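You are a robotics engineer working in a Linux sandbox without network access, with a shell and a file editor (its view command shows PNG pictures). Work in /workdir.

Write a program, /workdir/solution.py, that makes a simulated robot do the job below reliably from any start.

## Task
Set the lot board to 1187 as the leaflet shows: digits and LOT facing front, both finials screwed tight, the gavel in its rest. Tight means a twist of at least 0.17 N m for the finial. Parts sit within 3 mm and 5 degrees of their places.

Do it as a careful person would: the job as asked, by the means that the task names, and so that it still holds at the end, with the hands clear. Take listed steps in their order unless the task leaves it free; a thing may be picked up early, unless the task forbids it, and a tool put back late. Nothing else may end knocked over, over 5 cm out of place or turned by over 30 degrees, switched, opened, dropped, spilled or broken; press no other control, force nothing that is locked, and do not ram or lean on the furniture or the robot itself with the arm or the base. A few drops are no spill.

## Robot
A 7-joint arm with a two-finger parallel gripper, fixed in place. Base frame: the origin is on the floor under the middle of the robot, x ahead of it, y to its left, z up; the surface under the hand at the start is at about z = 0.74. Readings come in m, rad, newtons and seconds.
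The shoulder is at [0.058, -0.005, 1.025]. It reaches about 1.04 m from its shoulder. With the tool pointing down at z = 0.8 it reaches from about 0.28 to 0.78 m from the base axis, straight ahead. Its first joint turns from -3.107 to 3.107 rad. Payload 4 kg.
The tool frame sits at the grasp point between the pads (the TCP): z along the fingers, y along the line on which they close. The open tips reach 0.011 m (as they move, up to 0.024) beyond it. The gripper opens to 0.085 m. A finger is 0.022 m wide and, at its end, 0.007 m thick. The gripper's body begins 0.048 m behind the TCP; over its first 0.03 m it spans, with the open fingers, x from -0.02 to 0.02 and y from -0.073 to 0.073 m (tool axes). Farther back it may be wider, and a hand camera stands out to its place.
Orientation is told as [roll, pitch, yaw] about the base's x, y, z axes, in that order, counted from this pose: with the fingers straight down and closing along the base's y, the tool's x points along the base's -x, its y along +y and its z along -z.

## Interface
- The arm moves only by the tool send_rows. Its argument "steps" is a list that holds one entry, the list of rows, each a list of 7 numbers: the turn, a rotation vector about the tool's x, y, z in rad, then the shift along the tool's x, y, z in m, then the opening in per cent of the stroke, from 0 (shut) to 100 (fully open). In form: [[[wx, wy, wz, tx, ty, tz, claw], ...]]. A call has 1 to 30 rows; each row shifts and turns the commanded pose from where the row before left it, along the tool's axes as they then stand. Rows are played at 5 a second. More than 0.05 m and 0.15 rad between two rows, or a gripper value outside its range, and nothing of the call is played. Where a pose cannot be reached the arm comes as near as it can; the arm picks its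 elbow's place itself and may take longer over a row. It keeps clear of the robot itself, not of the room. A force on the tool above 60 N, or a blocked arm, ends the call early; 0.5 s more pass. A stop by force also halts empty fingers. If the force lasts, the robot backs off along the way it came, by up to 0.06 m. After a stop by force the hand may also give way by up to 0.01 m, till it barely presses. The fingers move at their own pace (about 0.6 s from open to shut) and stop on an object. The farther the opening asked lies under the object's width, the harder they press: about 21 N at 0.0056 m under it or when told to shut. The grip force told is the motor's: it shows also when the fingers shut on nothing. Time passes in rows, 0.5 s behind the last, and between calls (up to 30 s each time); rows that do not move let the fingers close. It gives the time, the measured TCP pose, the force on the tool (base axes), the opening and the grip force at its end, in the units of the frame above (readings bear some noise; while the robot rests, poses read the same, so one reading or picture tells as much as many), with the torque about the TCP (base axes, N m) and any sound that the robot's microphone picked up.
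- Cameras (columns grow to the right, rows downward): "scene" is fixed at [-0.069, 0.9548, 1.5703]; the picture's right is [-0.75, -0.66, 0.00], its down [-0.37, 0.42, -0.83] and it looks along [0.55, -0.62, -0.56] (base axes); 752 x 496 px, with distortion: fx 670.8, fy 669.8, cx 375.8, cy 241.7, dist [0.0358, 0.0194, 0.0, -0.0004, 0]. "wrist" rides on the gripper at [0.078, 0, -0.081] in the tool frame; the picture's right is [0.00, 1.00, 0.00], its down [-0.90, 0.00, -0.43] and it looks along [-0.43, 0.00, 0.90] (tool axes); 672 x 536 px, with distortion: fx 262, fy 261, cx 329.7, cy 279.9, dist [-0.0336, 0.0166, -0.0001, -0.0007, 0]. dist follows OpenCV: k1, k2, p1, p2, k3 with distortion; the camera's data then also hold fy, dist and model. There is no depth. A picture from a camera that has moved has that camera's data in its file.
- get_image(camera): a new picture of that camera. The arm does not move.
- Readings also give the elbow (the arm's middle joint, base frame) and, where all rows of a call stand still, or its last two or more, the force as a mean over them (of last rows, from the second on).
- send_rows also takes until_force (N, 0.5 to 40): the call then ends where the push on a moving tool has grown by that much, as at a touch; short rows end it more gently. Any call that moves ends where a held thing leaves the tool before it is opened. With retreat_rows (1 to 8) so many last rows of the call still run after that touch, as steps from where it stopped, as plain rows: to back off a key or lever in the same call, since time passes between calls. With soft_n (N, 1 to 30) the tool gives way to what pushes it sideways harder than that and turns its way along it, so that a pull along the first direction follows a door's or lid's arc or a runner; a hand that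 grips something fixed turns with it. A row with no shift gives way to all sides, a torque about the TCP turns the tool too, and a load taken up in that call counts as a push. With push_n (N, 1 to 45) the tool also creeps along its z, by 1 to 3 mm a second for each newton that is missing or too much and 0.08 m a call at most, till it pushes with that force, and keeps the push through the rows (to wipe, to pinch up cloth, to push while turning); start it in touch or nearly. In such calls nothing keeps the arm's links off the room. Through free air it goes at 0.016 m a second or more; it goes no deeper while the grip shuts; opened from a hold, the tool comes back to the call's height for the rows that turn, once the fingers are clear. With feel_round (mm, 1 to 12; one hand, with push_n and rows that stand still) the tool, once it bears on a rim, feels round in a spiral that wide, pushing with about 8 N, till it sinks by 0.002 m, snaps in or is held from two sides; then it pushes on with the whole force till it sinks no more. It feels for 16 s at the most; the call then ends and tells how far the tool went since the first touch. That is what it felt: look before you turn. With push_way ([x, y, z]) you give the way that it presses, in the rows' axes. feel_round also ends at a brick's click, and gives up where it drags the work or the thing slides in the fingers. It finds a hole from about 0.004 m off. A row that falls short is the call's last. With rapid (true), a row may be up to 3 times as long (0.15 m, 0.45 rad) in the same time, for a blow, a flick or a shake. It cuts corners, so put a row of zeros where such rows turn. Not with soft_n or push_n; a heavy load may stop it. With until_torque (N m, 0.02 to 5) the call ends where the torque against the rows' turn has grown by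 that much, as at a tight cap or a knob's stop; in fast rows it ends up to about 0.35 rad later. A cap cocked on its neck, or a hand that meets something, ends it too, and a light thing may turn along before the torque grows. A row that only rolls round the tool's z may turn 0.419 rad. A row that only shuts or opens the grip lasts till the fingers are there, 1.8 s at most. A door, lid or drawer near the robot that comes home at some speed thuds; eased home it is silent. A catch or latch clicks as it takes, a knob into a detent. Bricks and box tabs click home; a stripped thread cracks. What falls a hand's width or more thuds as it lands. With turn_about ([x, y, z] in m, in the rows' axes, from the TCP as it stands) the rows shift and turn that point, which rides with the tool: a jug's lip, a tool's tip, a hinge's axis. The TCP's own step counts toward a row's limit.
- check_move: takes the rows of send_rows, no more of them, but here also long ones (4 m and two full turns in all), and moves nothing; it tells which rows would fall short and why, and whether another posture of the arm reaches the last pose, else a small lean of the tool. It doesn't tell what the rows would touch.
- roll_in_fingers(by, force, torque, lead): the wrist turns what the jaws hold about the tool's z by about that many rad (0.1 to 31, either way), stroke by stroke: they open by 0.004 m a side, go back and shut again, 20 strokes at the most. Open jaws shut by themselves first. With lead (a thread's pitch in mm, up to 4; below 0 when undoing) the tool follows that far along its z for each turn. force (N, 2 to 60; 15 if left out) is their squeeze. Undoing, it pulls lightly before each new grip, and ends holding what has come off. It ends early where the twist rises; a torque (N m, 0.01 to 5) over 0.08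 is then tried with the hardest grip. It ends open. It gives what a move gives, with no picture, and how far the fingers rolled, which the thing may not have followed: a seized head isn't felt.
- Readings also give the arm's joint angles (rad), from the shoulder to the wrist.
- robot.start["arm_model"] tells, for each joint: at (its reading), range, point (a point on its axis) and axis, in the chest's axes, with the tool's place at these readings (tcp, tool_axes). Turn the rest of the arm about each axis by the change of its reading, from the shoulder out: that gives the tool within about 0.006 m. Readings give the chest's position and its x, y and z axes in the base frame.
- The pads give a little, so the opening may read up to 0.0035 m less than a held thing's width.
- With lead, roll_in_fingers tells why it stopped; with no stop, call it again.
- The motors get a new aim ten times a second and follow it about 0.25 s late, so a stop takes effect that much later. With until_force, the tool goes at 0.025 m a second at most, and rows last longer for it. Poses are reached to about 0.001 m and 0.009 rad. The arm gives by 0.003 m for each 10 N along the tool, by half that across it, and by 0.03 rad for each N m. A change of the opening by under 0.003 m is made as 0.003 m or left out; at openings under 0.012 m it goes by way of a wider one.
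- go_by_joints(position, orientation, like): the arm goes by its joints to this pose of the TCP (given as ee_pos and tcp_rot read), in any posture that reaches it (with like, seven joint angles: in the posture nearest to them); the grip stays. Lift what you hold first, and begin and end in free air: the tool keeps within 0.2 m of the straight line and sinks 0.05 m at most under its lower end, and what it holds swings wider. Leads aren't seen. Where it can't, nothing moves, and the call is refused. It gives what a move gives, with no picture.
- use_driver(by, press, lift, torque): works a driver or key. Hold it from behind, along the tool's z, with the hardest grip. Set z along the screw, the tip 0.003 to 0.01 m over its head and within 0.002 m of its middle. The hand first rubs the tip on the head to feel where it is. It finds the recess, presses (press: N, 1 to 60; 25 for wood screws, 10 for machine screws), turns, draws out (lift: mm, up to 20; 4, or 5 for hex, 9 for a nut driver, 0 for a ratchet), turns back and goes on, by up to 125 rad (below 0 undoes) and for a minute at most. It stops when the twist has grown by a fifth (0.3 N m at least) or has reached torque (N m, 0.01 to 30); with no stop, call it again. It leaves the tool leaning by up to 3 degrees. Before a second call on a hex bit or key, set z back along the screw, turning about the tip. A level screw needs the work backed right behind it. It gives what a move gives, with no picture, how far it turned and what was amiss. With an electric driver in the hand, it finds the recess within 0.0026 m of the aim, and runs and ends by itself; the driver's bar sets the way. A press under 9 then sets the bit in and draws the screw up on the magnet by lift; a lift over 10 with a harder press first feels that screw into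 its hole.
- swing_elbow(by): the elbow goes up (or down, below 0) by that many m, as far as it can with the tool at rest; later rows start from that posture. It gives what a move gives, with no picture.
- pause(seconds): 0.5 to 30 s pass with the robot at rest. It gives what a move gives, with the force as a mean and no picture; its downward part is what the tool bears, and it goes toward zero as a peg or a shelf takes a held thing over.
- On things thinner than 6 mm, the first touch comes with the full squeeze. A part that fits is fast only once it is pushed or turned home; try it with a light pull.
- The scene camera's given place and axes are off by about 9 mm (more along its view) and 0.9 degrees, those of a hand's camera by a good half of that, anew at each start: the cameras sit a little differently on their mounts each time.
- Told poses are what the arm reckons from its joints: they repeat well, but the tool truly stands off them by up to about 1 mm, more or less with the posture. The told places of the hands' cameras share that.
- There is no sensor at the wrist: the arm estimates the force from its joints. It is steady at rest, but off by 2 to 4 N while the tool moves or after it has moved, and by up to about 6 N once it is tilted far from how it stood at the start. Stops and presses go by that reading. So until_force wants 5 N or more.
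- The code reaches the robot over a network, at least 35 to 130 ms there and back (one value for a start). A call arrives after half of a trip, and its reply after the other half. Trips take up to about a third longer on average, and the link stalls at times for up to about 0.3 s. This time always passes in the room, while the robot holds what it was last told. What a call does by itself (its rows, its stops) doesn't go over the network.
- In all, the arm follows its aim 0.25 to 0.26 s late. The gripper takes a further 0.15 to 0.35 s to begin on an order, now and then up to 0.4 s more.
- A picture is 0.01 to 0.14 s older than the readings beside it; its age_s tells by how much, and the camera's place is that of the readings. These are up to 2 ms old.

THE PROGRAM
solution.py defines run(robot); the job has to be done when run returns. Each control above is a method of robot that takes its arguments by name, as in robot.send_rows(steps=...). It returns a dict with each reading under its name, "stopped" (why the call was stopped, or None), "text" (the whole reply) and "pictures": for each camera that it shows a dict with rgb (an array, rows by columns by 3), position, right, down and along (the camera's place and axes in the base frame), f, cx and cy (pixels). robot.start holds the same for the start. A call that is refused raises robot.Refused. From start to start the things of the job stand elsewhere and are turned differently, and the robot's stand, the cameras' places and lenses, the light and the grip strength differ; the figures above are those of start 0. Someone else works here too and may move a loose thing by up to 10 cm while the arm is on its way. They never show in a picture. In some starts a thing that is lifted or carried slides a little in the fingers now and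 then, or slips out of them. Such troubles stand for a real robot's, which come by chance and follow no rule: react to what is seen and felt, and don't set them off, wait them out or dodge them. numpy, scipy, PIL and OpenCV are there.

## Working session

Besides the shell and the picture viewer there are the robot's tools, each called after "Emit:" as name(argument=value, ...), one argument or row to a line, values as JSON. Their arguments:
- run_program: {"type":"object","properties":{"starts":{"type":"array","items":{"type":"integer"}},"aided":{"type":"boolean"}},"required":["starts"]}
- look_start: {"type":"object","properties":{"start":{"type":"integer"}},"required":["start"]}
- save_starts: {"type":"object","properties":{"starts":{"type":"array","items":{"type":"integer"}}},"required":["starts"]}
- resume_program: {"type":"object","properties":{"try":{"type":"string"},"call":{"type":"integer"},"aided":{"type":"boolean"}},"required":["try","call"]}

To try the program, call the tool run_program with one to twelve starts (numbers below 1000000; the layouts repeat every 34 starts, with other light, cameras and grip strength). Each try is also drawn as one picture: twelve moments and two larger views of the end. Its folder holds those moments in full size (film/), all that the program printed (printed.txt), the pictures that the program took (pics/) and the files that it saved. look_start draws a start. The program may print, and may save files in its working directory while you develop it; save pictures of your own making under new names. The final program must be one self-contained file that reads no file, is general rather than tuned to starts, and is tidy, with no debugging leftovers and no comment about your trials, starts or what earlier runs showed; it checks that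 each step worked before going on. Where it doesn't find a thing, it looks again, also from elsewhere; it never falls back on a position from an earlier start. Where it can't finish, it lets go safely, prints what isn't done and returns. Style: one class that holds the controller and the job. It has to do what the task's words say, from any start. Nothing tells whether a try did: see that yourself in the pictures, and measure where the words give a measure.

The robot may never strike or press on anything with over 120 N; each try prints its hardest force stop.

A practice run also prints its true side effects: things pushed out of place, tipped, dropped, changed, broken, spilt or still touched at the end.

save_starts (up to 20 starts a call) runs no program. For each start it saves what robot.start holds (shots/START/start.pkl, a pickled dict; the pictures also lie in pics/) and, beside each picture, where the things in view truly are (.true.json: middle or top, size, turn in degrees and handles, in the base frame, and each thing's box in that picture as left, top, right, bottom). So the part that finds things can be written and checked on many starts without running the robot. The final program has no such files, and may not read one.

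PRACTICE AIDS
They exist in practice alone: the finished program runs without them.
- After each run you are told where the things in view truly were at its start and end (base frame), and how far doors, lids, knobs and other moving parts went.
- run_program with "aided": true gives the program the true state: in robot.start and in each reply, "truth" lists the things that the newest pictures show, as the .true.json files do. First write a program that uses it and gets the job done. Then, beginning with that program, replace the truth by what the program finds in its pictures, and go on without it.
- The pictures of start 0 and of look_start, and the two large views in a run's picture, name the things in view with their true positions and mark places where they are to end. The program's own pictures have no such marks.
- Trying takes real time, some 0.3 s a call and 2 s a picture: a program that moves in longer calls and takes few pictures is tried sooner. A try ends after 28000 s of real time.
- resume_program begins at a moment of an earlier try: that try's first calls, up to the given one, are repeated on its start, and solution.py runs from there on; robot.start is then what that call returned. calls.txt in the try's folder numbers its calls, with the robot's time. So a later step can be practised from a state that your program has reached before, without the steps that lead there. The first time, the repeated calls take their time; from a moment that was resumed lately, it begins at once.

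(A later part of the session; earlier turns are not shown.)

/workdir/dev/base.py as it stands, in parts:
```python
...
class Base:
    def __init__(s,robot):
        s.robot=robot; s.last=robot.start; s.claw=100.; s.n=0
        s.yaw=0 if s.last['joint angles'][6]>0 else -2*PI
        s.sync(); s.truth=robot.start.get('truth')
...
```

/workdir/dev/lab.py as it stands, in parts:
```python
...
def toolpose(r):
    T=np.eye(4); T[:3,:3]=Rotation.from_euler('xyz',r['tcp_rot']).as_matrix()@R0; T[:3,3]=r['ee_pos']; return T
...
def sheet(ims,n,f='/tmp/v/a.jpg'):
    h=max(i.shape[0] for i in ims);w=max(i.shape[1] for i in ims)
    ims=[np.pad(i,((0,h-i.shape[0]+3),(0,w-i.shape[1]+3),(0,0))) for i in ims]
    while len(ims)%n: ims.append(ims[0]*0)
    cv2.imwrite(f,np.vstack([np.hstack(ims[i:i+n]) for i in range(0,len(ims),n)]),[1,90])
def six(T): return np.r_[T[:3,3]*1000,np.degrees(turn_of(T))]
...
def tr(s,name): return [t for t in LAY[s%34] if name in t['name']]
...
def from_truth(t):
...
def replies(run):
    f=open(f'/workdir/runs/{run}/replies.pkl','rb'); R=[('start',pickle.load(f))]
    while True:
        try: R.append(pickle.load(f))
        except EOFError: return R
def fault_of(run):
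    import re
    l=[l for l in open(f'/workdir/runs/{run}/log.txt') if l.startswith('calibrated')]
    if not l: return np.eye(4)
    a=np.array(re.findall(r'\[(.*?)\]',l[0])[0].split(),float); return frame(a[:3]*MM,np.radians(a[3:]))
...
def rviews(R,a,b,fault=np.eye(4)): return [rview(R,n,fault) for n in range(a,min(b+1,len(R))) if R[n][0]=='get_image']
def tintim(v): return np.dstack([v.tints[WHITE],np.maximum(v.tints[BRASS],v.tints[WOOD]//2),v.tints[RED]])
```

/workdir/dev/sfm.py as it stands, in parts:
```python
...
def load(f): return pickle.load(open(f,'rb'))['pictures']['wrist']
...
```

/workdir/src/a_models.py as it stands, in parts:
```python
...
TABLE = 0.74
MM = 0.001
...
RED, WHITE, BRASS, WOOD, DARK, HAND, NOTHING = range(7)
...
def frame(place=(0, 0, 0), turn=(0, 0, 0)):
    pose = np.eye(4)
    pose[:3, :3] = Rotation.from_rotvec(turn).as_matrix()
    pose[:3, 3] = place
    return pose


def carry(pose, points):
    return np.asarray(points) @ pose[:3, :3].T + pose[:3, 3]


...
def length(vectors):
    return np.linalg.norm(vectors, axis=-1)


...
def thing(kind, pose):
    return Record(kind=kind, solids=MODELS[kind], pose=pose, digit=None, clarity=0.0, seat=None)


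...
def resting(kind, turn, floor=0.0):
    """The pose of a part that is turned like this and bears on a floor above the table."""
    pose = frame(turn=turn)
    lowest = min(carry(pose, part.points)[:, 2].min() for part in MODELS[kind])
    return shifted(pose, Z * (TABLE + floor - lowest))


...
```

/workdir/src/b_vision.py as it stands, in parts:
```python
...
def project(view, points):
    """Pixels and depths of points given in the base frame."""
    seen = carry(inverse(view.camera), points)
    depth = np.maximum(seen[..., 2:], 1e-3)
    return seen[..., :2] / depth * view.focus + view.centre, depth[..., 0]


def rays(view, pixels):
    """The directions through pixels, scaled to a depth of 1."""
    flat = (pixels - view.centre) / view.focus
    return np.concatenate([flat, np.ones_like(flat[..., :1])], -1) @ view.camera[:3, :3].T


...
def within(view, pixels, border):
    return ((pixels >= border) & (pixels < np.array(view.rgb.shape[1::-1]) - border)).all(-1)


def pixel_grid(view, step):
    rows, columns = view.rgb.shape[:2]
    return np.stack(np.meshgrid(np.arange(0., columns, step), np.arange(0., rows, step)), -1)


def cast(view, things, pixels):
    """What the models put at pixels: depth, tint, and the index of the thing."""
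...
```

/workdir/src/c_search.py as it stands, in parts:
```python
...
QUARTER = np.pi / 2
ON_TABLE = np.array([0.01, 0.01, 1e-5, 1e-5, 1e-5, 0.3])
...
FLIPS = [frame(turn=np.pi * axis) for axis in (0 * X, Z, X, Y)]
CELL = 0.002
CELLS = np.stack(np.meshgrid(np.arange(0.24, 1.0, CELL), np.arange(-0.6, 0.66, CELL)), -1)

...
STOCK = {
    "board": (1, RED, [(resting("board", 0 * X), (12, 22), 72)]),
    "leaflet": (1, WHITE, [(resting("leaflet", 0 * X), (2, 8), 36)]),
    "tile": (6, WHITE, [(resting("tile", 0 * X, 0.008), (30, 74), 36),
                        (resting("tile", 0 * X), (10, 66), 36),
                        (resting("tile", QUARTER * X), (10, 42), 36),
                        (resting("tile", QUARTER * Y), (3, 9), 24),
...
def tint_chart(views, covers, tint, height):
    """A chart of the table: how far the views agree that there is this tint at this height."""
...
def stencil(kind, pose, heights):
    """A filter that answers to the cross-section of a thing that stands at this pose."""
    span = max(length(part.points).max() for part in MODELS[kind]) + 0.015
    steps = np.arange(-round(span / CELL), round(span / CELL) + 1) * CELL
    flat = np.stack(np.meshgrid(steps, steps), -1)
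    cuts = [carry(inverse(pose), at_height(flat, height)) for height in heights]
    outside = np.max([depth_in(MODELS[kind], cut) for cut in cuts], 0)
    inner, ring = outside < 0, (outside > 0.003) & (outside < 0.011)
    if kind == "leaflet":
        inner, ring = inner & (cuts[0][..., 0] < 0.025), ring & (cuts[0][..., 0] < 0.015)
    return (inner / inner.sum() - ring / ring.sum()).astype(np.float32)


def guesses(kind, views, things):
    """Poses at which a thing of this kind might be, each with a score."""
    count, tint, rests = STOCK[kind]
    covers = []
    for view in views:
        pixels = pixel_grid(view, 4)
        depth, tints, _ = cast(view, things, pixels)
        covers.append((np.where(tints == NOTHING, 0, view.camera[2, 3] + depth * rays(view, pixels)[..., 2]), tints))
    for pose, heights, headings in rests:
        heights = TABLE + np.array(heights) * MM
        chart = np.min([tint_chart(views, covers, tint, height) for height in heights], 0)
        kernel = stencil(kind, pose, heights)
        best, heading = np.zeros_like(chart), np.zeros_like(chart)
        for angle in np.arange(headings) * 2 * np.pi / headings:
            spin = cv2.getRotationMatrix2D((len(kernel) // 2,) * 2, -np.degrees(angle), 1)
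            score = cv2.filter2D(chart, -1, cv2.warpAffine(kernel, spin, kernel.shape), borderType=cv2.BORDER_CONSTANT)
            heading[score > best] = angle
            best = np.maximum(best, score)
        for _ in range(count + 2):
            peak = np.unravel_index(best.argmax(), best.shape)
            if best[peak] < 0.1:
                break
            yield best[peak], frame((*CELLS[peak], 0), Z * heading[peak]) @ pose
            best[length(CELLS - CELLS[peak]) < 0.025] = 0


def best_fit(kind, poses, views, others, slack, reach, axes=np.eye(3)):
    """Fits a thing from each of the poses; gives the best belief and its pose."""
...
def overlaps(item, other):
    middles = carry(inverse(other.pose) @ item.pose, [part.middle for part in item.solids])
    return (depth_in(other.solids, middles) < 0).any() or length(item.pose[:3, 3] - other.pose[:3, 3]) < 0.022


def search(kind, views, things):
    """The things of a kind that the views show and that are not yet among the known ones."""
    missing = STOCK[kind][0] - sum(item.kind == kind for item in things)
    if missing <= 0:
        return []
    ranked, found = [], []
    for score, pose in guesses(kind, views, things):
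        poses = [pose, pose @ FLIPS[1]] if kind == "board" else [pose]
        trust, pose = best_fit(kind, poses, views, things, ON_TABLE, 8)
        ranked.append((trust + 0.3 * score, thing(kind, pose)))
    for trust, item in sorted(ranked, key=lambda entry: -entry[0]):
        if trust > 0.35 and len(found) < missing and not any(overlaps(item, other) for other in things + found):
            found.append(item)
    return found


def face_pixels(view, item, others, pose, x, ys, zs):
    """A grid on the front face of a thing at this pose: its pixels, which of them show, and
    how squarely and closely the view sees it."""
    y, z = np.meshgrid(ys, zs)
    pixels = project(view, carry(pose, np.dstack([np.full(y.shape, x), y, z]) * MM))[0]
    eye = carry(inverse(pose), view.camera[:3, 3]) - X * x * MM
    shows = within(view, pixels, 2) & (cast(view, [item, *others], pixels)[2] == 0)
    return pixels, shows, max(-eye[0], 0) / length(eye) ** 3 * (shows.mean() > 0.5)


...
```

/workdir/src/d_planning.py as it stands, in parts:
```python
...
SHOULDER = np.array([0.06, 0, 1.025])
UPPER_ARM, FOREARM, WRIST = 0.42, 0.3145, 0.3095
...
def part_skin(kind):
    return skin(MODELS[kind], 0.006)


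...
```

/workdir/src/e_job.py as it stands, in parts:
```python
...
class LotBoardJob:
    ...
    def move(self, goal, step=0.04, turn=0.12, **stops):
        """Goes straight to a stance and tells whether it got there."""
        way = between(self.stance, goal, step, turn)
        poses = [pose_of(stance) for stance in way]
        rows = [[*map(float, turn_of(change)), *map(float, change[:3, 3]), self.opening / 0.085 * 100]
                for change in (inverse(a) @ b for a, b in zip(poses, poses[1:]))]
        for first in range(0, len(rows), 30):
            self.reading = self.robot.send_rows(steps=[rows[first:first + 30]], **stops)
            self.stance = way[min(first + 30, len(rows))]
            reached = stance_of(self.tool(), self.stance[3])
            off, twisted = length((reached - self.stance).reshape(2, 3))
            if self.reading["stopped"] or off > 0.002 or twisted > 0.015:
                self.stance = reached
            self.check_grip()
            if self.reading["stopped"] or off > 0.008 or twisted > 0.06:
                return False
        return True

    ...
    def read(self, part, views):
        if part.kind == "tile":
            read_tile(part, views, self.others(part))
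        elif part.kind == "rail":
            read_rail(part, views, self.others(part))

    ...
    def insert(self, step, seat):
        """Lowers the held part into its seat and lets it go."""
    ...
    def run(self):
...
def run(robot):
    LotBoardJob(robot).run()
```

```bash
cd /workdir && head -c 7000 runs/008_start8/log.txt; ls start0/pics; python3 -c "
import pickle
L=pickle.load(open('dev/layouts.pkl','rb'))
for t in L[8]: print({k:v for k,v in t.items() if k in('name','centre','yaw','tilt','size')})
"
```

```text
   #2 go_by_joints  [1.2, 0.6, -1.3] [0.02, 0.17, -0.04] 0.0851
calibrated 13 [ 0.4 -0.2 -6.3 -0.2  0.1  0.1] [529.   49.9 740.   -0.    0.   -0. ]
  stock #28 board None 0.0 [529.   49.9 740.   -0.    0.   -0. ]
  stock #28 leaflet None 0.0 [ 578.1 -561.6  740.    -0.     0.   -90. ]
  stock #28 tile None 0.03 [742.9 200.2 763.   90.   -2.8  -2.8]
  stock #28 tile None 0.0 [745.7 -51.9 745.  -66.5  71.   66.5]
  stock #28 tile None 0.0 [725.9 -47.6 769.  -63.2  73.   63.2]
  stock #28 tile None 0.15 [ 742.6  -75.8  775.    -0.     0.  -111.4]
  stock #28 tile None 0.05 [744.9  27.2 783.   -0.    0.   86.4]
  stock #28 tile None 0.23 [761.  201.  745.  -67.   70.7  67. ]
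  stock #28 rail None 0.39 [ 578.8 -265.4  755.     0.    -0.    -0. ]
  stock #28 gavel None 0.0 [ 351.7 -156.5  757.6    3.1    0.8   29.8]
  stock #28 finial None 0.0 [ 689.3 -191.9  747.     0.    -0.     3.6]
  stock #28 finial None 0.0 [ 650.  -112.3  751.9   84.   -38.2  -38.2]
      fit #28 study tile 0.00 [745.7 -51.9 745.  -66.5  71.   66.5] d [-0. -0.  0.  0.  0.  0.] ERR [ 148.7 -337.9  -38. ] yaw -117.0 tilt 0
      fit #28 study tile 0.00 [745.7 -51.9 745.  -66.5  71.   66.5] d [-0. -0.  0.  0.  0.  0.] ERR [ 148.7 -337.9  -38. ] yaw -117.0 tilt 0
SETBACK #28 in study the tile is not where it was
      fit #44 take_stock board 0.66 [528.9  49.6 740.   -0.    0.    0. ] d [-0.1 -0.3  0.  -0.  -0.   0. ] 
      fit #44 take_stock leaflet 0.11 [ 579.5 -560.6  740.    -0.     0.   -90. ] d [-1.   1.3  0.  -0.   0.  -0. ] 
      fit #44 take_stock tile 0.22 [742.7 197.7 763.   90.   -2.5  -2.5] d [-0.1  0.   2.5  0.   0.3  0. ] ERR [145.7 -88.3 -20. ] yaw -117.0 tilt 0
      fit #44 take_stock tile 0.18 [726.5 -48.5 769.  -66.7  70.9  66.7] d [-0.  -0.7 -0.8 -4.8  0.   0. ] ERR [ 129.5 -334.5  -14. ] yaw -117.0 tilt 0
      fit #44 take_stock tile 0.19 [ 740.6  -74.1  775.    -0.     0.  -111. ] d [-0.8 -2.5 -0.   0.   0.   0.4] ERR [ 143.6 -360.1   -8. ] yaw -117.0 tilt 0
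      fit #44 take_stock tile 0.31 [743.8  28.5 783.   -0.    0.   77.9] d [ 1.2  1.2 -0.   0.   0.  -8.5] ERR [ 146.8 -257.5   -0. ] yaw -117.0 tilt 0
      fit #44 take_stock tile 0.18 [760.3 199.5 745.  -70.6  68.5  70.6] d [-0.   0.6 -1.5 -4.8 -0.   0. ] ERR [163.3 -86.5 -38. ] yaw -117.0 tilt 0
      fit #44 take_stock rail 0.84 [ 578.9 -265.3  755.     0.    -0.     0.1] d [ 0.   0.1  0.   0.  -0.   0.1] ERR [-1.1 -0.3  0. ] yaw -90.0 tilt 0
      fit #44 take_stock gavel 0.54 [ 351.7 -156.3  757.6    3.1    0.8   30. ] d [ 0.1  0.2 -0.  -0.   0.   0.3] ERR [-1.   0.4 -0.4] yaw -60.0 tilt 2
      fit #44 take_stock finial 0.80 [ 689.2 -192.1  747.    -0.    -0.     6. ] d [-0.1 -0.2  0.  -0.  -0.   2.4] ERR [-0.8 -1.1  0. ] yaw -93.0 tilt 0
      fit #44 take_stock finial 0.69 [ 649.9 -112.8  751.9   84.   -38.2  -38.2] d [ 0.3  0.   0.3 -0.   0.   0. ] ERR [-0.8 -0.7 -0.1] yaw 41.0 tilt 87
  stock #44 board None 0.0 [528.9  49.6 740.   -0.    0.    0. ]
  stock #44 rail None 0.39 [ 578.8 -265.4  755.     0.    -0.    -0. ]
  stock #44 gavel None 0.0 [ 351.7 -156.5  757.6    3.1    0.8   29.8]
  stock #44 finial None 0.0 [ 689.3 -191.9  747.     0.    -0.     3.6]
  stock #44 finial None 0.0 [ 650.  -112.3  751.9   84.   -38.2  -38.2]
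  stock #44 leaflet None 0.0 [ 451.5 -560.5  740.     0.    -0.   -90. ]
  stock #44 tile 8 0.73 [652.5 396.1 783.    0.    0.  -26.6]
  stock #44 tile 1 0.85 [596.4 285.3 783.   -0.   -0.  -26.8]
  stock #44 tile 3 0.69 [624.5 340.5 783.   -0.   -0.  -26.8]
  stock #44 tile None 0.05 [737.7  46.1 775.   -0.   -0.   26.7]
  stock #44 tile None 0.25 [746.5 300.1 763.    3.9 125.5 125.5]
  stock #44 tile None 0.13 [741.8 207.  763.   90.    0.6   0.6]
      fit #48 study tile 0.69 [596.5 285.7 783.   -0.   -0.  -26.9] d [-0.1  0.4 -0.  -0.   0.  -0.1] ERR [-0.5 -0.3 -0. ] yaw -117.0 tilt 0
      fit #48 study tile 0.65 [596.7 285.6 782.6  -0.1   0.3 -27.1] d [ 0.2 -0.  -0.4 -0.2  0.2 -0.1] ERR [-0.3 -0.4 -0.4] yaw -117.0 tilt 0
  studied #48 tile 1 0.95 [596.5 285.7 783.   -0.   -0.  -26.9]
  plan tile 1 of 1187 grasp [ 0.  0. 31.] [ 0.  0. -1.] gap 0.018 at [ 0.6   0.29  0.81 -2.04 -0.   -0.  ] to seat [ 0.57  0.13  0.83 -1.57 -0.    0.  ]
      fit #51 pick tile 0.76 [596.6 285.7 783.   -0.   -0.  -27.5] d [ 0.   0.1  0.  -0.  -0.  -0.5] ERR [-0.4 -0.3 -0. ] yaw -117.0 tilt 0
      move #53 True [596.6 285.7 814.2] err [ 0.2 -0.8 -1.5 -4.1 -4.5  0.1] [1.2, -1.1, 2.3] 0.0277
  picked #56 0.0101 34.4
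      fit #60 measure_grip tile 0.83 [568.1 128.  865.4  -0.5   0.3  -0.2] d [-0.1  0.6  1.7 -0.3  0.   0. ] ERR [-0.9  0.   0.4] yaw -90.0 tilt 0
      fit #60 measure_grip tile 0.82 [568.1 128.  865.3  -0.5   0.3  -0.2] d [-0.1  0.5  6.6 -0.4  0.   0. ] ERR [-0.9 -0.   0.3] yaw -90.0 tilt 0
      fit #60 measure_grip tile 0.29 [568.1 127.6 854.7  -0.5   0.3  -0.1] d [-0.1  0.2  2.  -0.3  0.   0. ] ERR [ -0.9  -0.4 -10.3] yaw -90.0 tilt 0
      fit #60 refit_board board 0.74 [528.8  50.  739.9  -0.    0.   -0.1] d [-0.1  0.4 -0.1  0.  -0.  -0.1] ERR [-1.2 -0.  -0.1] yaw -90.0 tilt 0
      move #61 True [569.5 127.3 872.6] err [-0.5 -0.5 -0.8 -6.5 -5.6  4.4] [0.2, -1.4, 0.1] 0.0101
      fit #62 measure_grip tile 0.73 [568.5 128.  842.9   0.    0.   -0.2] d [-0.1  0.5  0.3  0.1 -0.   0. ] ERR [-0.5  0.   0.9] yaw -90.0 tilt 1
      fit #62 measure_grip tile 0.74 [568.5 127.7 842.7  -0.2   0.   -0.2] d [-0.1  0.1  5.2 -0.1 -0.   0. ] ERR [-0.5 -0.3  0.7] yaw -90.0 tilt 1
      fit #62 measure_grip tile 0.23 [568.6 127.9 832.2  -0.3   0.   -0.2] d [-0.1  0.4  0.6 -0.2 -0.   0. ] ERR [-0.4 -0.1 -9.8] yaw -90.0 tilt 1
      move #63 True [569.5 127.3 828.6] err [-0.  -0.6 -0.1 -6.5 -5.6  4.4] [1.6, 0.8, 1.0] 0.0101
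      fit #66 refit_board board 0.64 [528.8  50.  740.   -0.    0.   -0.1] d [-0.  -0.   0.1 -0.   0.  -0. ] ERR [-1.2 -0.  -0. ] yaw -90.0 tilt 0
      fit #66 inspect tile 0.84 [568.9 129.9 801.8  -0.1   0.   -0.3] d [ 0.   2.   2.8 -0.1  0.  -0.2] ERR [-1.1  0.9  2.8] yaw -90.0 tilt 0
SETBACK #66 in carry_out the tile 1 of 1187 is not home
      fit #83 take_stock board 0.70 [528.9  49.9 740.   -0.    0.   -0. ] d [ 0.1 -0.1  0.  -0.  -0.   0.1] ERR [-1.1 -0.1 -0. ] yaw -90.0 tilt 0
      fit #83 take_stock rail 0.89 [ 578.8 -265.2  755.     0.    -0.    -0.1] d [-0.   0.1  0.   0.  -0.  -0. ] ERR [-1.2 -0.2  0. ] yaw -90.0 tilt 0
      fit #83 take_stock gavel 0.55 [ 351.7 -156.4  757.6    3.1    0.8   29.9] d [ 0.   0.1 -0.  -0.   0.   0.1] ERR [-1.3  0.2 -0.4] yaw -60.0 tilt 2
      fit #83 take_stock finial 0.78 [ 689.2 -191.3  747.    -0.    -0.     3.9] d [ 0.   0.6  0.  -0.  -0.   0.3] ERR [-0.8 -0.3  0. ] yaw -93.0 tilt 0
      fit #83 take_stock finial 0.72 [ 649.9 -112.3  751.9   84.   -38.3  -38.3] d [-0.   0.   0.1 -0.  -0.2  0. ] ERR [-0.9 -0.2 -0.1] yaw 41.0 tilt 87
      fit #83 take_stock leaflet 0.11 [ 451.4 -560.6  740.     0.    -0.   -90.1] d [ 0.  -0.1  0.  -0.   0.  -0.1] 
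      fit #83 take_stock tile 0.61 [652.8 395.7 783.   -0.    0.  -26.8] d [ 0.4 -0.3  0. 000_scene.json
000_scene.png
000_wrist.json
000_wrist.png
{'name': 'number one tile', 'centre': [0.457, 0.327, 0.783], 'size': [0.046, 0.01, 0.07], 'yaw': -79.0, 'tilt': 0}
{'name': 'number one tile', 'centre': [0.597, 0.286, 0.783], 'size': [0.046, 0.01, 0.07], 'yaw': -117.0, 'tilt': 0}
{'name': 'number eight tile', 'centre': [0.654, 0.397, 0.783], 'size': [0.046, 0.01, 0.07], 'yaw': -117.0, 'tilt': 0}
{'name': 'number seven tile', 'centre': [0.445, 0.388, 0.783], 'size': [0.046, 0.01, 0.07], 'yaw': -79.0, 'tilt': 0}
{'name': 'header rail', 'centre': [0.58, -0.265, 0.755], 'size': [0.274, 0.026, 0.03], 'yaw': -90.0, 'tilt': 0}
{'name': 'gavel', 'centre': [0.398, -0.235, 0.753], 'size': [0.215, 0.066, 0.034], 'yaw': -60.0, 'tilt': 2}
{'name': 'finial', 'centre': [0.69, -0.191, 0.756], 'size': [0.024, 0.024, 0.032], 'yaw': -93.0, 'tilt': 0}
{'name': 'finial', 'centre': [0.644, -0.118, 0.752], 'size': [0.024, 0.024, 0.032], 'yaw': 41.0, 'tilt': 87}
{'name': 'number four tile', 'centre': [0.469, 0.266, 0.783], 'size': [0.046, 0.01, 0.07], 'yaw': -79.0, 'tilt': 0}
{'name': 'lot board', 'centre': [0.53, 0.05, 0.808], 'size': [0.29, 0.14, 0.136], 'yaw': -90.0, 'tilt': 0}
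{'name': 'number three tile', 'centre': [0.625, 0.341, 0.783], 'size': [0.046, 0.01, 0.07], 'yaw': -117.0, 'tilt': 0}
{'name': 'tile holder', 'centre': [0.457, 0.327, 0.751], 'size': [0.19, 0.05, 0.022], 'yaw': -79.0, 'tilt': 0}
{'name': 'tile holder', 'centre': [0.625, 0.341, 0.751], 'size': [0.19, 0.05, 0.022], 'yaw': -117.0, 'tilt': 0}
{'name': 'leaflet', 'centre': [0.827, 0.121, 0.873], 'size': [0.42, 0.193, 0.265], 'yaw': -93.0, 'tilt': 0}
```

View /workdir/start0/pics/000_scene.png

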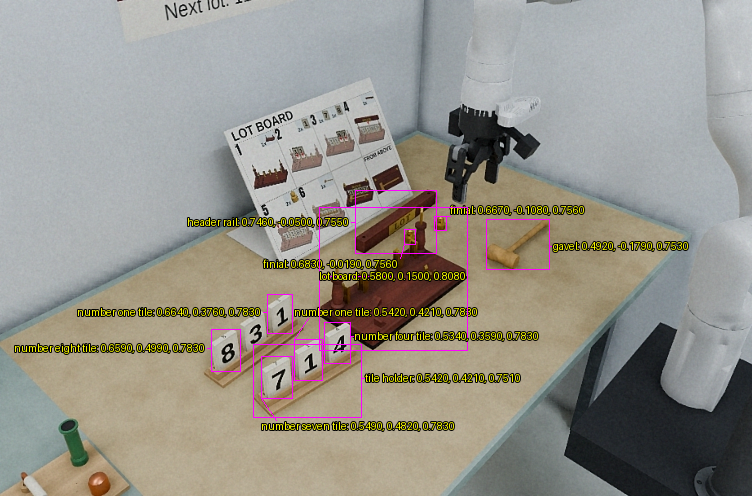

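```bash
cd /workdir && python3 -c "
import sys; sys.path.insert(0,'dev')
from lab import *
for s in range(34):
    L=tr(s,'leaflet'); B=tr(s,'lot board')
    print(s,[(six(from_truth(t).pose)[[0,1,5]].round(0).tolist()) for t in L], B[0]['centre'][:2] if B else None, [(t['centre'][:2],t['yaw']) for t in tr(s,'holder')])
"
```

```text
0 [] [0.58, 0.15] [([0.542, 0.421], -97.0)]
1 [] [0.58, 0.05] []
2 [] [0.53, 0.05] [([0.45, 0.31], -71.0), ([0.691, 0.306], -104.0)]
3 [] [0.53, 0.1] [([0.405, 0.388], -85.0), ([0.609, 0.378], -57.0)]
4 [] [0.63, 0.1] [([0.478, 0.327], -101.0), ([0.607, 0.407], -84.0)]
5 [] None [([0.469, 0.31], -92.0), ([0.563, 0.301], -81.0)]
6 [[643.0, 132.0, 4.0]] [0.53, 0.1] [([0.565, 0.381], -96.0), ([0.424, 0.41], -122.0)]
7 [] None []
8 [[731.0, 126.0, -3.0]] [0.53, 0.05] [([0.457, 0.327], -79.0), ([0.625, 0.341], -117.0)]
9 [] [0.63, 0.05] []
10 [[761.0, 2.0, 9.0]] [0.58, 0.1] []
11 [] None [([0.431, 0.358], -76.0), ([0.617, 0.314], -82.0)]
12 [] [0.53, 0.15] [([0.457, 0.415], -68.0), ([0.579, 0.463], -96.0)]
13 [] [0.58, 0.05] []
14 [] None [([0.361, 0.382], -124.0), ([0.503, 0.372], -79.0)]
15 [[720.0, -14.0, 6.0]] [0.53, 0.05] [([0.449, 0.332], -52.0), ([0.624, 0.31], -87.0)]
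16 [] [0.58, 0.1] [([0.435, 0.303], -98.0)]
17 [] [0.58, 0.05] []
18 [] [0.63, 0.1] []
19 [] [0.63, 0.0] []
20 [] [0.53, 0.15] []
21 [] [0.63, 0.05] [([0.477, 0.264], -97.0), ([0.625, 0.308], -89.0)]
22 [] [0.63, 0.2] [([0.481, 0.472], -62.0)]
23 [] [0.53, 0.1] [([0.368, 0.378], -103.0), ([0.559, 0.365], -119.0)]
24 [[685.0, 138.0, 15.0]] [0.53, 0.05] [([0.488, 0.328], -74.0), ([0.585, 0.315], -91.0)]
25 [] None []
26 [[740.0, -73.0, -2.0]] [0.53, 0.05] []
27 [] [0.58, 0.05] []
28 [] [0.53, 0.05] [([0.507, 0.378], -84.0)]
29 [] [0.53, 0.05] []
30 [] [0.58, 0.05] []
31 [] [0.63, 0.1] []
32 [] [0.53, 0.2] []
33 [[715.0, 111.0, 4.0]] [0.53, 0.1] []
```

```bash
cd /workdir && python3 - <<'E'
import re
def sub(f,a,b,c=1):
    s=open(f).read(); assert s.count(a)>=1,(f,a); open(f,'w').write(s.replace(a,b,c))
C='src/c_search.py'
sub(C,"np.arange(0.24, 1.0, CELL), np.arange(-0.6, 0.66, CELL)","np.arange(0.24, 0.93, CELL), np.arange(-0.53, 0.64, CELL)")
sub(C,'(30, 74), 36),\n                        (resting("tile", 0 * X), (10, 66), 36),\n                        (resting("tile", QUARTER * X), (10, 42), 36),','(68, 75), 36),\n                        (resting("tile", 0 * X), (60, 67), 36),\n                        (resting("tile", QUARTER * X), (36, 43), 36),')
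open('dev/t_search.py','w').write('''
import sys; sys.path.insert(0,'/workdir/dev')
from lab import *
def test(run,a,b):
    R=replies(run); F=fault_of(run); V=rviews(R,a,b,F); s=int(run.split('start')[1])
    things=[]
    for kind in STOCK:
        t=time.time(); out=[]
        for score,pose in guesses(kind,V,things):
            poses=[pose,pose@FLIPS[1]] if kind=='board' else [pose]
            trust,p=best_fit(kind,poses,V,things,ON_TABLE,8); out.append((trust,score,p))
        out.sort(key=lambda e:-e[0])
        print(kind,round(time.time()-t,1),'s')
        for trust,score,p in out[:STOCK[kind][0]*2+2]: print('   %.2f %.2f'%(trust,score),six(p).round(0))
        things+=search(kind,V,things)
    return V,things
if __name__=='__main__':
    for r in sys.argv[1:]: test(r,1,28)
''')
E
python3 dev/t_search.py 008_start8 008_start3
```

```text
board 7.6 s
   0.69 0.75 [529.  50. 740.  -0.   0.  -0.]
   0.23 0.59 [529.  82. 740.   0.   0. 180.]
   0.22 0.57 [529.  29. 740.  -0.   0.  -0.]
leaflet 1.3 s
   0.69 0.62 [734. 125. 740.  -0.  -0.  -3.]
   0.35 0.61 [732.  94. 740.   0.  -0.  -3.]
   0.32 0.59 [730.  66. 740.   0.  -0.  -3.]
tile 7.5 s
   0.55 0.68 [596. 285. 783.  -0.   0. 153.]
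   0.53 0.67 [ 468.  265.  783.    0.    0. -169.]
   0.50 0.64 [624. 340. 783.  -0.   0. 153.]
   0.42 0.61 [ 456.  326.  783.    0.   -0. -169.]
   0.36 0.56 [ 444.  387.  783.    0.    0. -169.]
   0.16 0.15 [479. 644. 769.   0.  90.  -0.]
   0.12 0.14 [688. 633. 745. -23.  88.  23.]
   0.11 0.12 [ 454.  640.  745.  113.   25. -113.]
   0.11 0.55 [ 843. -530.  775.    0.   -0.   91.]
   0.11 0.54 [ 793. -530.  775.   -0.   -0.   90.]
   0.10 0.54 [ 686. -530.  775.    0.   -0.   90.]
   0.10 0.15 [ 485.  635.  745. -111.   29.  111.]
   0.10 0.19 [494. 609. 769.  -1.  90.   1.]
   0.10 0.17 [273. 644. 769.   0.  90.  -0.]
rail 3.6 s
   0.86 0.74 [ 579. -266.  755.    0.   -0.   -0.]
   0.55 0.66 [ 579. -265.  753.   -0.   90.    0.]
   0.51 0.63 [ 578. -279.  755.    0.   -0.   -0.]
   0.51 0.63 [ 579. -251.  755.    0.   -0.   -0.]
gavel 2.6 s
   0.54 0.71 [ 351. -157.  758.    3.    1.   30.]
   0.28 0.38 [ 489.  245.  758.    0.   -5. -169.]
   0.26 0.47 [ 358. -167.  758.    3.    1.   30.]
finial 5.0 s
   0.78 0.67 [ 689. -192.  747.    0.   -0.   -2.]
   0.68 0.64 [ 650. -113.  752.   84.  -38.  -38.]
   0.48 0.57 [ 689. -197.  752.   12. -122. -122.]
   0.40 0.62 [ 649. -115.  747.   -0.   -0.   -4.]
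   0.37 0.24 [ 637. -119.  752.   59.   83.   83.]
   0.23 0.22 [ 639. -107.  771.    0.    0.    2.]
board 7.9 s
   0.78 0.77 [530. 101. 740.   0.  -0.   0.]
   0.25 0.59 [530.  81. 740.   0.  -0.   0.]
   0.24 0.60 [ 530.  131.  740.   -0.   -0. -180.]
leaflet 1.6 s
   0.12 0.74 [ 475. -510.  740.   -0.    0.  -90.]
   0.12 0.74 [ 523. -510.  740.    0.   -0.  -90.]
   0.12 0.75 [ 449. -510.  740.   -0.    0.  -90.]
tile 9.6 s
   0.57 0.57 [400. 451. 783.   0.  -0.   4.]
   0.55 0.72 [643. 327. 783.  -0.  -0.  34.]
   0.49 0.65 [609. 379. 783.  -0.  -0.  34.]
   0.44 0.57 [574. 431. 783.   0.  -0.  34.]
   0.42 0.50 [788.  46. 745. -72.  68.  72.]
   0.40 0.54 [766.  45. 769. -72.  68.  72.]
   0.38 0.44 [763.  83. 769. -72.  67.  72.]
   0.38 0.60 [410. 327. 783.  -0.   0.   5.]
   0.38 0.45 [ 770.   45.  763.    3. -126. -126.]
   0.38 0.44 [763. 396. 745. -71.  68.  71.]
   0.35 0.56 [788.  16. 775.  -0.   0.  92.]
   0.35 0.42 [750. 294. 763.  90.   3.   3.]
   0.34 0.47 [769. 301. 745. -72.  67.  72.]
   0.34 0.57 [609. 379. 775.  -0.   0.  34.]
rail 3.6 s
   0.90 0.66 [ 714. -145.  755.    0.   -0.    3.]
   0.65 0.64 [ 716. -144.  753.  126.    4. -126.]
   0.53 0.54 [ 715. -160.  755.   -0.   -0.    3.]
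   0.52 0.55 [ 713. -132.  755.    0.   -0. -177.]
gavel 2.4 s
   0.60 0.77 [470. -94. 758.   3.   0.  11.]
   0.31 0.37 [ 641.  302.  758.    1.   -4. -148.]
   0.26 0.48 [ 476. -119.  758.    3.    0.   11.]
finial 4.6 s
   0.85 0.69 [ 659. -181.  747.   -0.    0.   -1.]
   0.82 0.63 [631.  18. 747.  -0.  -0.   5.]
   0.56 0.59 [ 659. -184.  752.    5. -125. -125.]
   0.50 0.52 [632.  17. 752.  49. -94. -94.]
   0.42 0.16 [ 660. -172.  752.   89.  -18.  -18.]
   0.28 0.24 [625.  23. 771.  -0.  -0.  -1.]
```

```bash
cd /workdir && python3 - <<'E'
import re
def sub(f,a,b,c=1):
    s=open(f).read(); assert s.count(a)>=1,(f,a); open(f,'w').write(s.replace(a,b,c))
C='src/c_search.py'
sub(C,"""    if kind == "leaflet":
        inner, ring = inner & (cuts[0][..., 0] < 0.025), ring & (cuts[0][..., 0] < 0.015)
    return (inner / inner.sum() - ring / ring.sum()).astype(np.float32)""","""    if kind == "leaflet":
        inner, ring = inner & (cuts[0][..., 0] < 0.025), ring & (cuts[0][..., 0] < 0.015)
    return (inner / inner.sum() - 1.5 * ring / ring.sum()).astype(np.float32)""")
sub(C,"""borderType=cv2.BORDER_CONSTANT)
""","""borderType=cv2.BORDER_REPLICATE)
            extent = carry(frame(turn=Z * angle) @ pose, part_skin(kind))[:, :2]
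            score *= ((CELLS + extent.min(0) > TABLE_TOP[0]) & (CELLS + extent.max(0) < TABLE_TOP[1])).all(-1)
""")
sub(C,"CELL = 0.002\n","TABLE_TOP = np.array([(0.2, -0.6), (1.03, 0.66)])\nCELL = 0.002\n")
s=open(C).read(); i=s.index('def search('); j=s.index('def face_pixels')
s=s[:i]+'''def holder_under(kind, pose):
    """The piece of holder that goes with a tile at this pose, as a list."""
    return [thing("holder", pose)] * int(kind == "tile" and abs(pose[2, 3] - TABLE - 0.043) < 0.002)


def search(kind, views, things):
    """The things of a kind that the views show and that are not yet among the known ones."""
    missing = STOCK[kind][0] - sum(item.kind == kind for item in things)
    ranked, found = [], []
    for score, pose in guesses(kind, views, things) if missing > 0 else []:
        poses = [pose, pose @ FLIPS[1]] if kind == "board" else [pose]
        trust, pose = best_fit(kind, poses, views, things + holder_under(kind, pose), ON_TABLE, 8)
        ranked.append((trust + 0.3 * score, thing(kind, pose)))
    for trust, item in sorted(ranked, key=lambda entry: -entry[0]):
        if trust > 0.45 and missing > 0 and not any(overlaps(item, other) for other in things + found):
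            found += [item, *holder_under(kind, item.pose)]
            missing -= 1
    return found


'''+s[j:]
open(C,'w').write(s)
sub('dev/t_search.py',"V,things,ON_TABLE,8)","V,things+holder_under(kind,pose),ON_TABLE,8)")
E
python3 dev/t_search.py 008_start8 008_start3 | grep -A14 -E "^(leaflet|tile)" | head -70
```

```text
leaflet 2.0 s
   0.69 0.59 [734. 125. 740.  -0.  -0.  -3.]
   0.35 0.58 [732.  94. 740.   0.  -0.  -3.]
   0.32 0.56 [730.  67. 740.   0.  -0.  -3.]
tile 8.9 s
   0.66 0.66 [596. 285. 783.  -0.   0. 153.]
   0.65 0.67 [ 468.  265.  783.    0.    0. -169.]
   0.61 0.61 [624. 340. 783.  -0.   0. 153.]
   0.56 0.55 [ 444.  387.  783.    0.    0. -169.]
   0.53 0.60 [ 456.  326.  783.    0.   -0. -169.]
   0.37 0.50 [596. 285. 775.  -0.  -0. 153.]
   0.34 0.46 [624. 341. 775.  -0.   0. 151.]
   0.30 0.50 [ 467.  265.  775.    0.   -0. -172.]
   0.23 0.52 [ 445.  387.  775.    0.    0. -169.]
   0.18 0.17 [490. 644. 769.  -0.  90.   0.]
   0.12 0.11 [525. 644. 769.  -0.  90.   0.]
   0.11 0.51 [468. 608. 783.   0.   0.  90.]
   0.10 0.13 [ 663.  392.  769. -117.   20.  117.]
   0.09 0.45 [452. 610. 775.   0.  -0.  90.]
--
leaflet 1.9 s
   0.77 0.51 [752. 218. 740.  -0.  -0.   4.]
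   0.38 0.49 [749. 270. 740.   0.   0.   4.]
   0.34 0.50 [750. 243. 740.   0.  -0.   4.]
tile 9.1 s
   0.68 0.57 [400. 451. 783.   0.  -0.   5.]
   0.67 0.69 [643. 327. 783.  -0.  -0.  34.]
   0.62 0.60 [608. 379. 783.  -0.  -0.  34.]
   0.52 0.59 [410. 327. 783.  -0.   0.   5.]
   0.45 0.53 [570. 435. 783.  -0.  -0.  23.]
   0.43 0.55 [405. 389. 783.  -0.   0.   4.]
   0.34 0.50 [609. 379. 775.  -0.   0.  34.]
   0.32 0.57 [646. 332. 775.  -0.   0.  38.]
   0.30 0.18 [586. 419. 763.  87.  25.  25.]
   0.30 0.51 [399. 450. 775.  -0.  -0.  -1.]
   0.28 0.13 [601. 429. 769. -91.  52.  91.]
   0.26 0.20 [ 606.  391.  763.   12. -121. -121.]
   0.25 0.21 [408. 349. 783.   0.   0.   5.]
   0.25 0.31 [ 652.  323.  763.   31. -110. -110.]
```

```bash
cd /workdir && rm -f /tmp/v/a.jpg; cat > /tmp/c.py <<'E'
import sys; sys.path.insert(0,'/workdir/dev')
from lab import *
R=replies('008_start8'); F=fault_of('008_start8'); V=rviews(R,1,28,F)
things=[thing('board',frame((.529,.05,.74))),thing('leaflet',frame((.734,.125,.74),(0,0,np.radians(-3))))]
covers=[]
for view in V:
    pixels = pixel_grid(view, 4)
    depth, tints, _ = cast(view, things, pixels)
    covers.append((np.where(tints == NOTHING, 0, view.camera[2, 3] + depth * rays(view, pixels)[..., 2]), tints))
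ims=[]
for h in (68,75):
    c=tint_chart(V,covers,WHITE,TABLE+h*MM)[330:]
    ims.append(cv2.cvtColor((c*255).astype(np.uint8),cv2.COLOR_GRAY2BGR))
for v in V:
    p=project(v,np.array([.654,.397,.80]))[0]
    if within(v,p,30):
        x,y=p.astype(int); a=v.rgb[y-30:y+30,x-30:x+30,::-1].astype(np.uint8); b=tintim(v)[y-30:y+30,x-30:x+30]
        ims.append(cv2.resize(np.hstack([a,b]),None,fx=2.8,fy=2.8))
sheet(ims,4)
E
python3 /tmp/c.py
```

```text
(no output)
```

View /tmp/v/a.jpg

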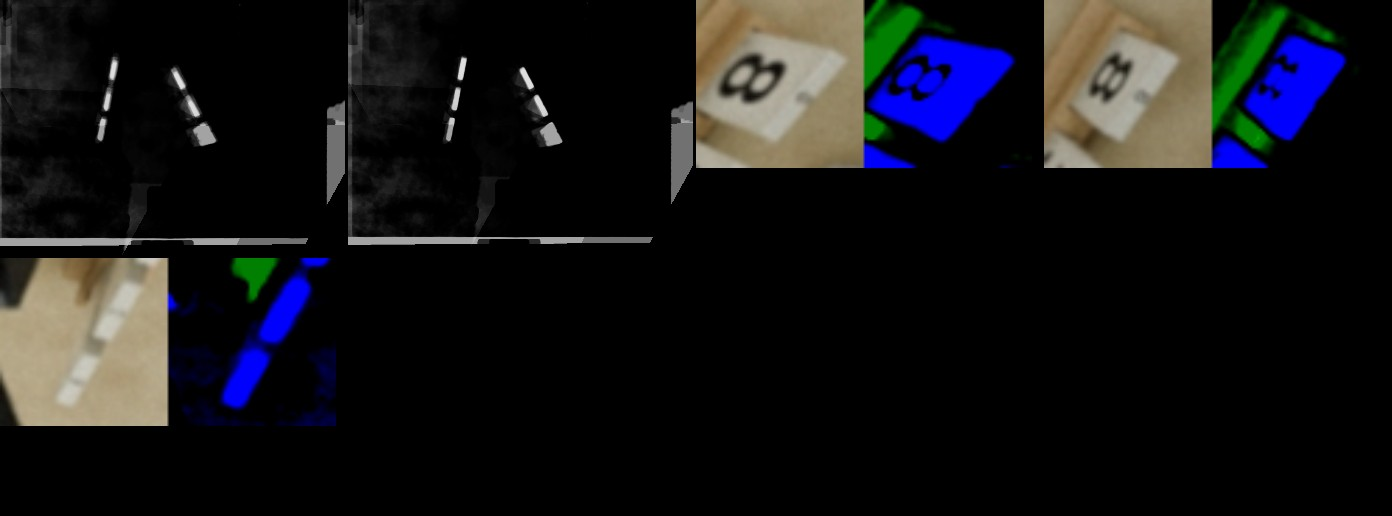

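```bash
cd /workdir && cat > /tmp/c.py <<'E'
import sys; sys.path.insert(0,'/workdir/dev')
from lab import *
R=replies(sys.argv[1])
print([k for k in R[3][1]])
for n,(name,r) in enumerate(R):
    if name in('send_rows','go_by_joints','swing_elbow') and n%int(sys.argv[2])==0:
        T=toolpose(r); w=T[:3,3]-WRIST*T[:3,2]-SHOULDER; nrm=np.cross(Z,w); nrm/=length(nrm)
        print(n,np.array(r['joint angles']),round((np.array(r['elbow'])-SHOULDER)@nrm,3),np.array(r['ee_pos']))
E
python3 /tmp/c.py 008_start8 3 | head -40
```

```text
['stopped', 'text', 'time', 'ee_pos', 'tcp_rot', 'ft_force', 'moment', 'gripper_width', 'finger_force', 'joint angles', 'elbow', "joints allow a turn about the tool's z of", 'chest position', 'chest axes', 'truth', 'pictures']
3 [ 0.31  0.08 -0.2   1.64  0.02  1.43  1.05] -0.011 [0.36 0.16 1.09]
9 [ 0.2   0.72 -0.23  0.68  0.15  1.75  1.22] -0.028 [0.62 0.16 1.09]
15 [-0.98  0.31 -0.23  1.35  0.07  1.49  2.32] -0.026 [ 0.36 -0.32  1.09]
21 [-0.2   0.45 -0.36  1.6   0.17  1.13  1.36] -0.05 [0.51 0.02 0.96]
27 [ 0.37  0.43  0.31  1.6  -0.14  1.13 -1.59] 0.031 [0.51 0.07 0.96]
33 [ 0.77  0.76 -0.26  0.67  0.18  1.73 -0.09] -0.03 [0.45 0.45 1.07]
39 [-0.42  0.75 -0.22  0.69  0.15  1.71  1.11] -0.027 [ 0.62 -0.2   1.07]
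45 [ 0.19  0.73 -0.57  1.5   0.43  1.04  0.7 ] -0.098 [0.5  0.26 0.87]
54 [ 0.3   0.97 -0.41  1.16  0.39  1.09  0.36] -0.072 [0.6  0.28 0.81]
57 [ 0.33  0.82 -0.44  0.84  0.32  1.53  0.44] -0.056 [0.6  0.29 0.99]
63 [-0.06  0.8  -0.51  1.51  0.45  0.94  0.98] -0.094 [0.57 0.13 0.83]
72 [ 0.56  0.81 -0.65  0.59  0.47  1.82  0.65] -0.061 [0.5  0.4  1.09]
78 [-0.75  0.82 -0.69  0.57  0.51  1.84  1.96] -0.062 [ 0.56 -0.32  1.09]
84 [-0.44  0.58 -0.84  1.85  0.52  0.96  0.94] -0.129 [0.46 0.05 0.89]
93 [-0.15  0.85 -0.72  1.52  0.64  1.    0.83] -0.13 [0.57 0.13 0.83]
96 [-0.17  0.77 -0.76  1.43  0.56  1.16  0.9 ] -0.123 [0.57 0.13 0.9 ]
102 [-0.18  0.79 -0.77  1.45  0.56  1.13  0.9 ] -0.128 [0.57 0.13 0.89]
105 [-0.58  0.84 -0.77  1.07  0.55  1.42  1.49] -0.109 [ 0.63 -0.14  0.96]
108 [-0.61  0.93 -0.75  1.22  0.62  1.21  1.42] -0.121 [ 0.62 -0.15  0.86]
117 [ 0.63  0.84 -0.77  0.66  0.56  1.78 -0.24] -0.075 [0.45 0.45 1.07]
123 [-0.58  0.85 -0.86  0.66  0.62  1.8   0.93] -0.082 [ 0.62 -0.2   1.07]
129 [-1.56 -0.33 -1.62  1.62 -0.33  1.5   1.54] 0.132 [0.36 0.16 1.09]
135 [-2.58 -0.84 -2.    0.68 -0.8   1.9   1.66] 0.102 [0.62 0.16 1.09]
144 [-1.99 -0.95 -1.72  0.66 -1.06  1.97  0.41] 0.115 [0.45 0.45 1.07]
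150 [-3.06 -1.02 -1.45  0.73 -1.26  2.05  1.6 ] 0.132 [ 0.63 -0.15  1.07]
153 [-1.66 -0.79 -1.63  1.1  -0.84  1.86  1.27] 0.173 [0.36 0.4  1.09]
159 [-2.99 -0.9  -1.83  0.64 -0.96  1.97  2.1 ] 0.106 [ 0.64 -0.08  1.09]
162 [-1.87 -0.79 -0.95  1.84 -0.64  1.79  1.78] 0.274 [0.33 0.05 1.07]
168 [-2.34 -0.93 -1.77  0.69 -1.    1.94  0.77] 0.118 [0.58 0.28 1.07]
```

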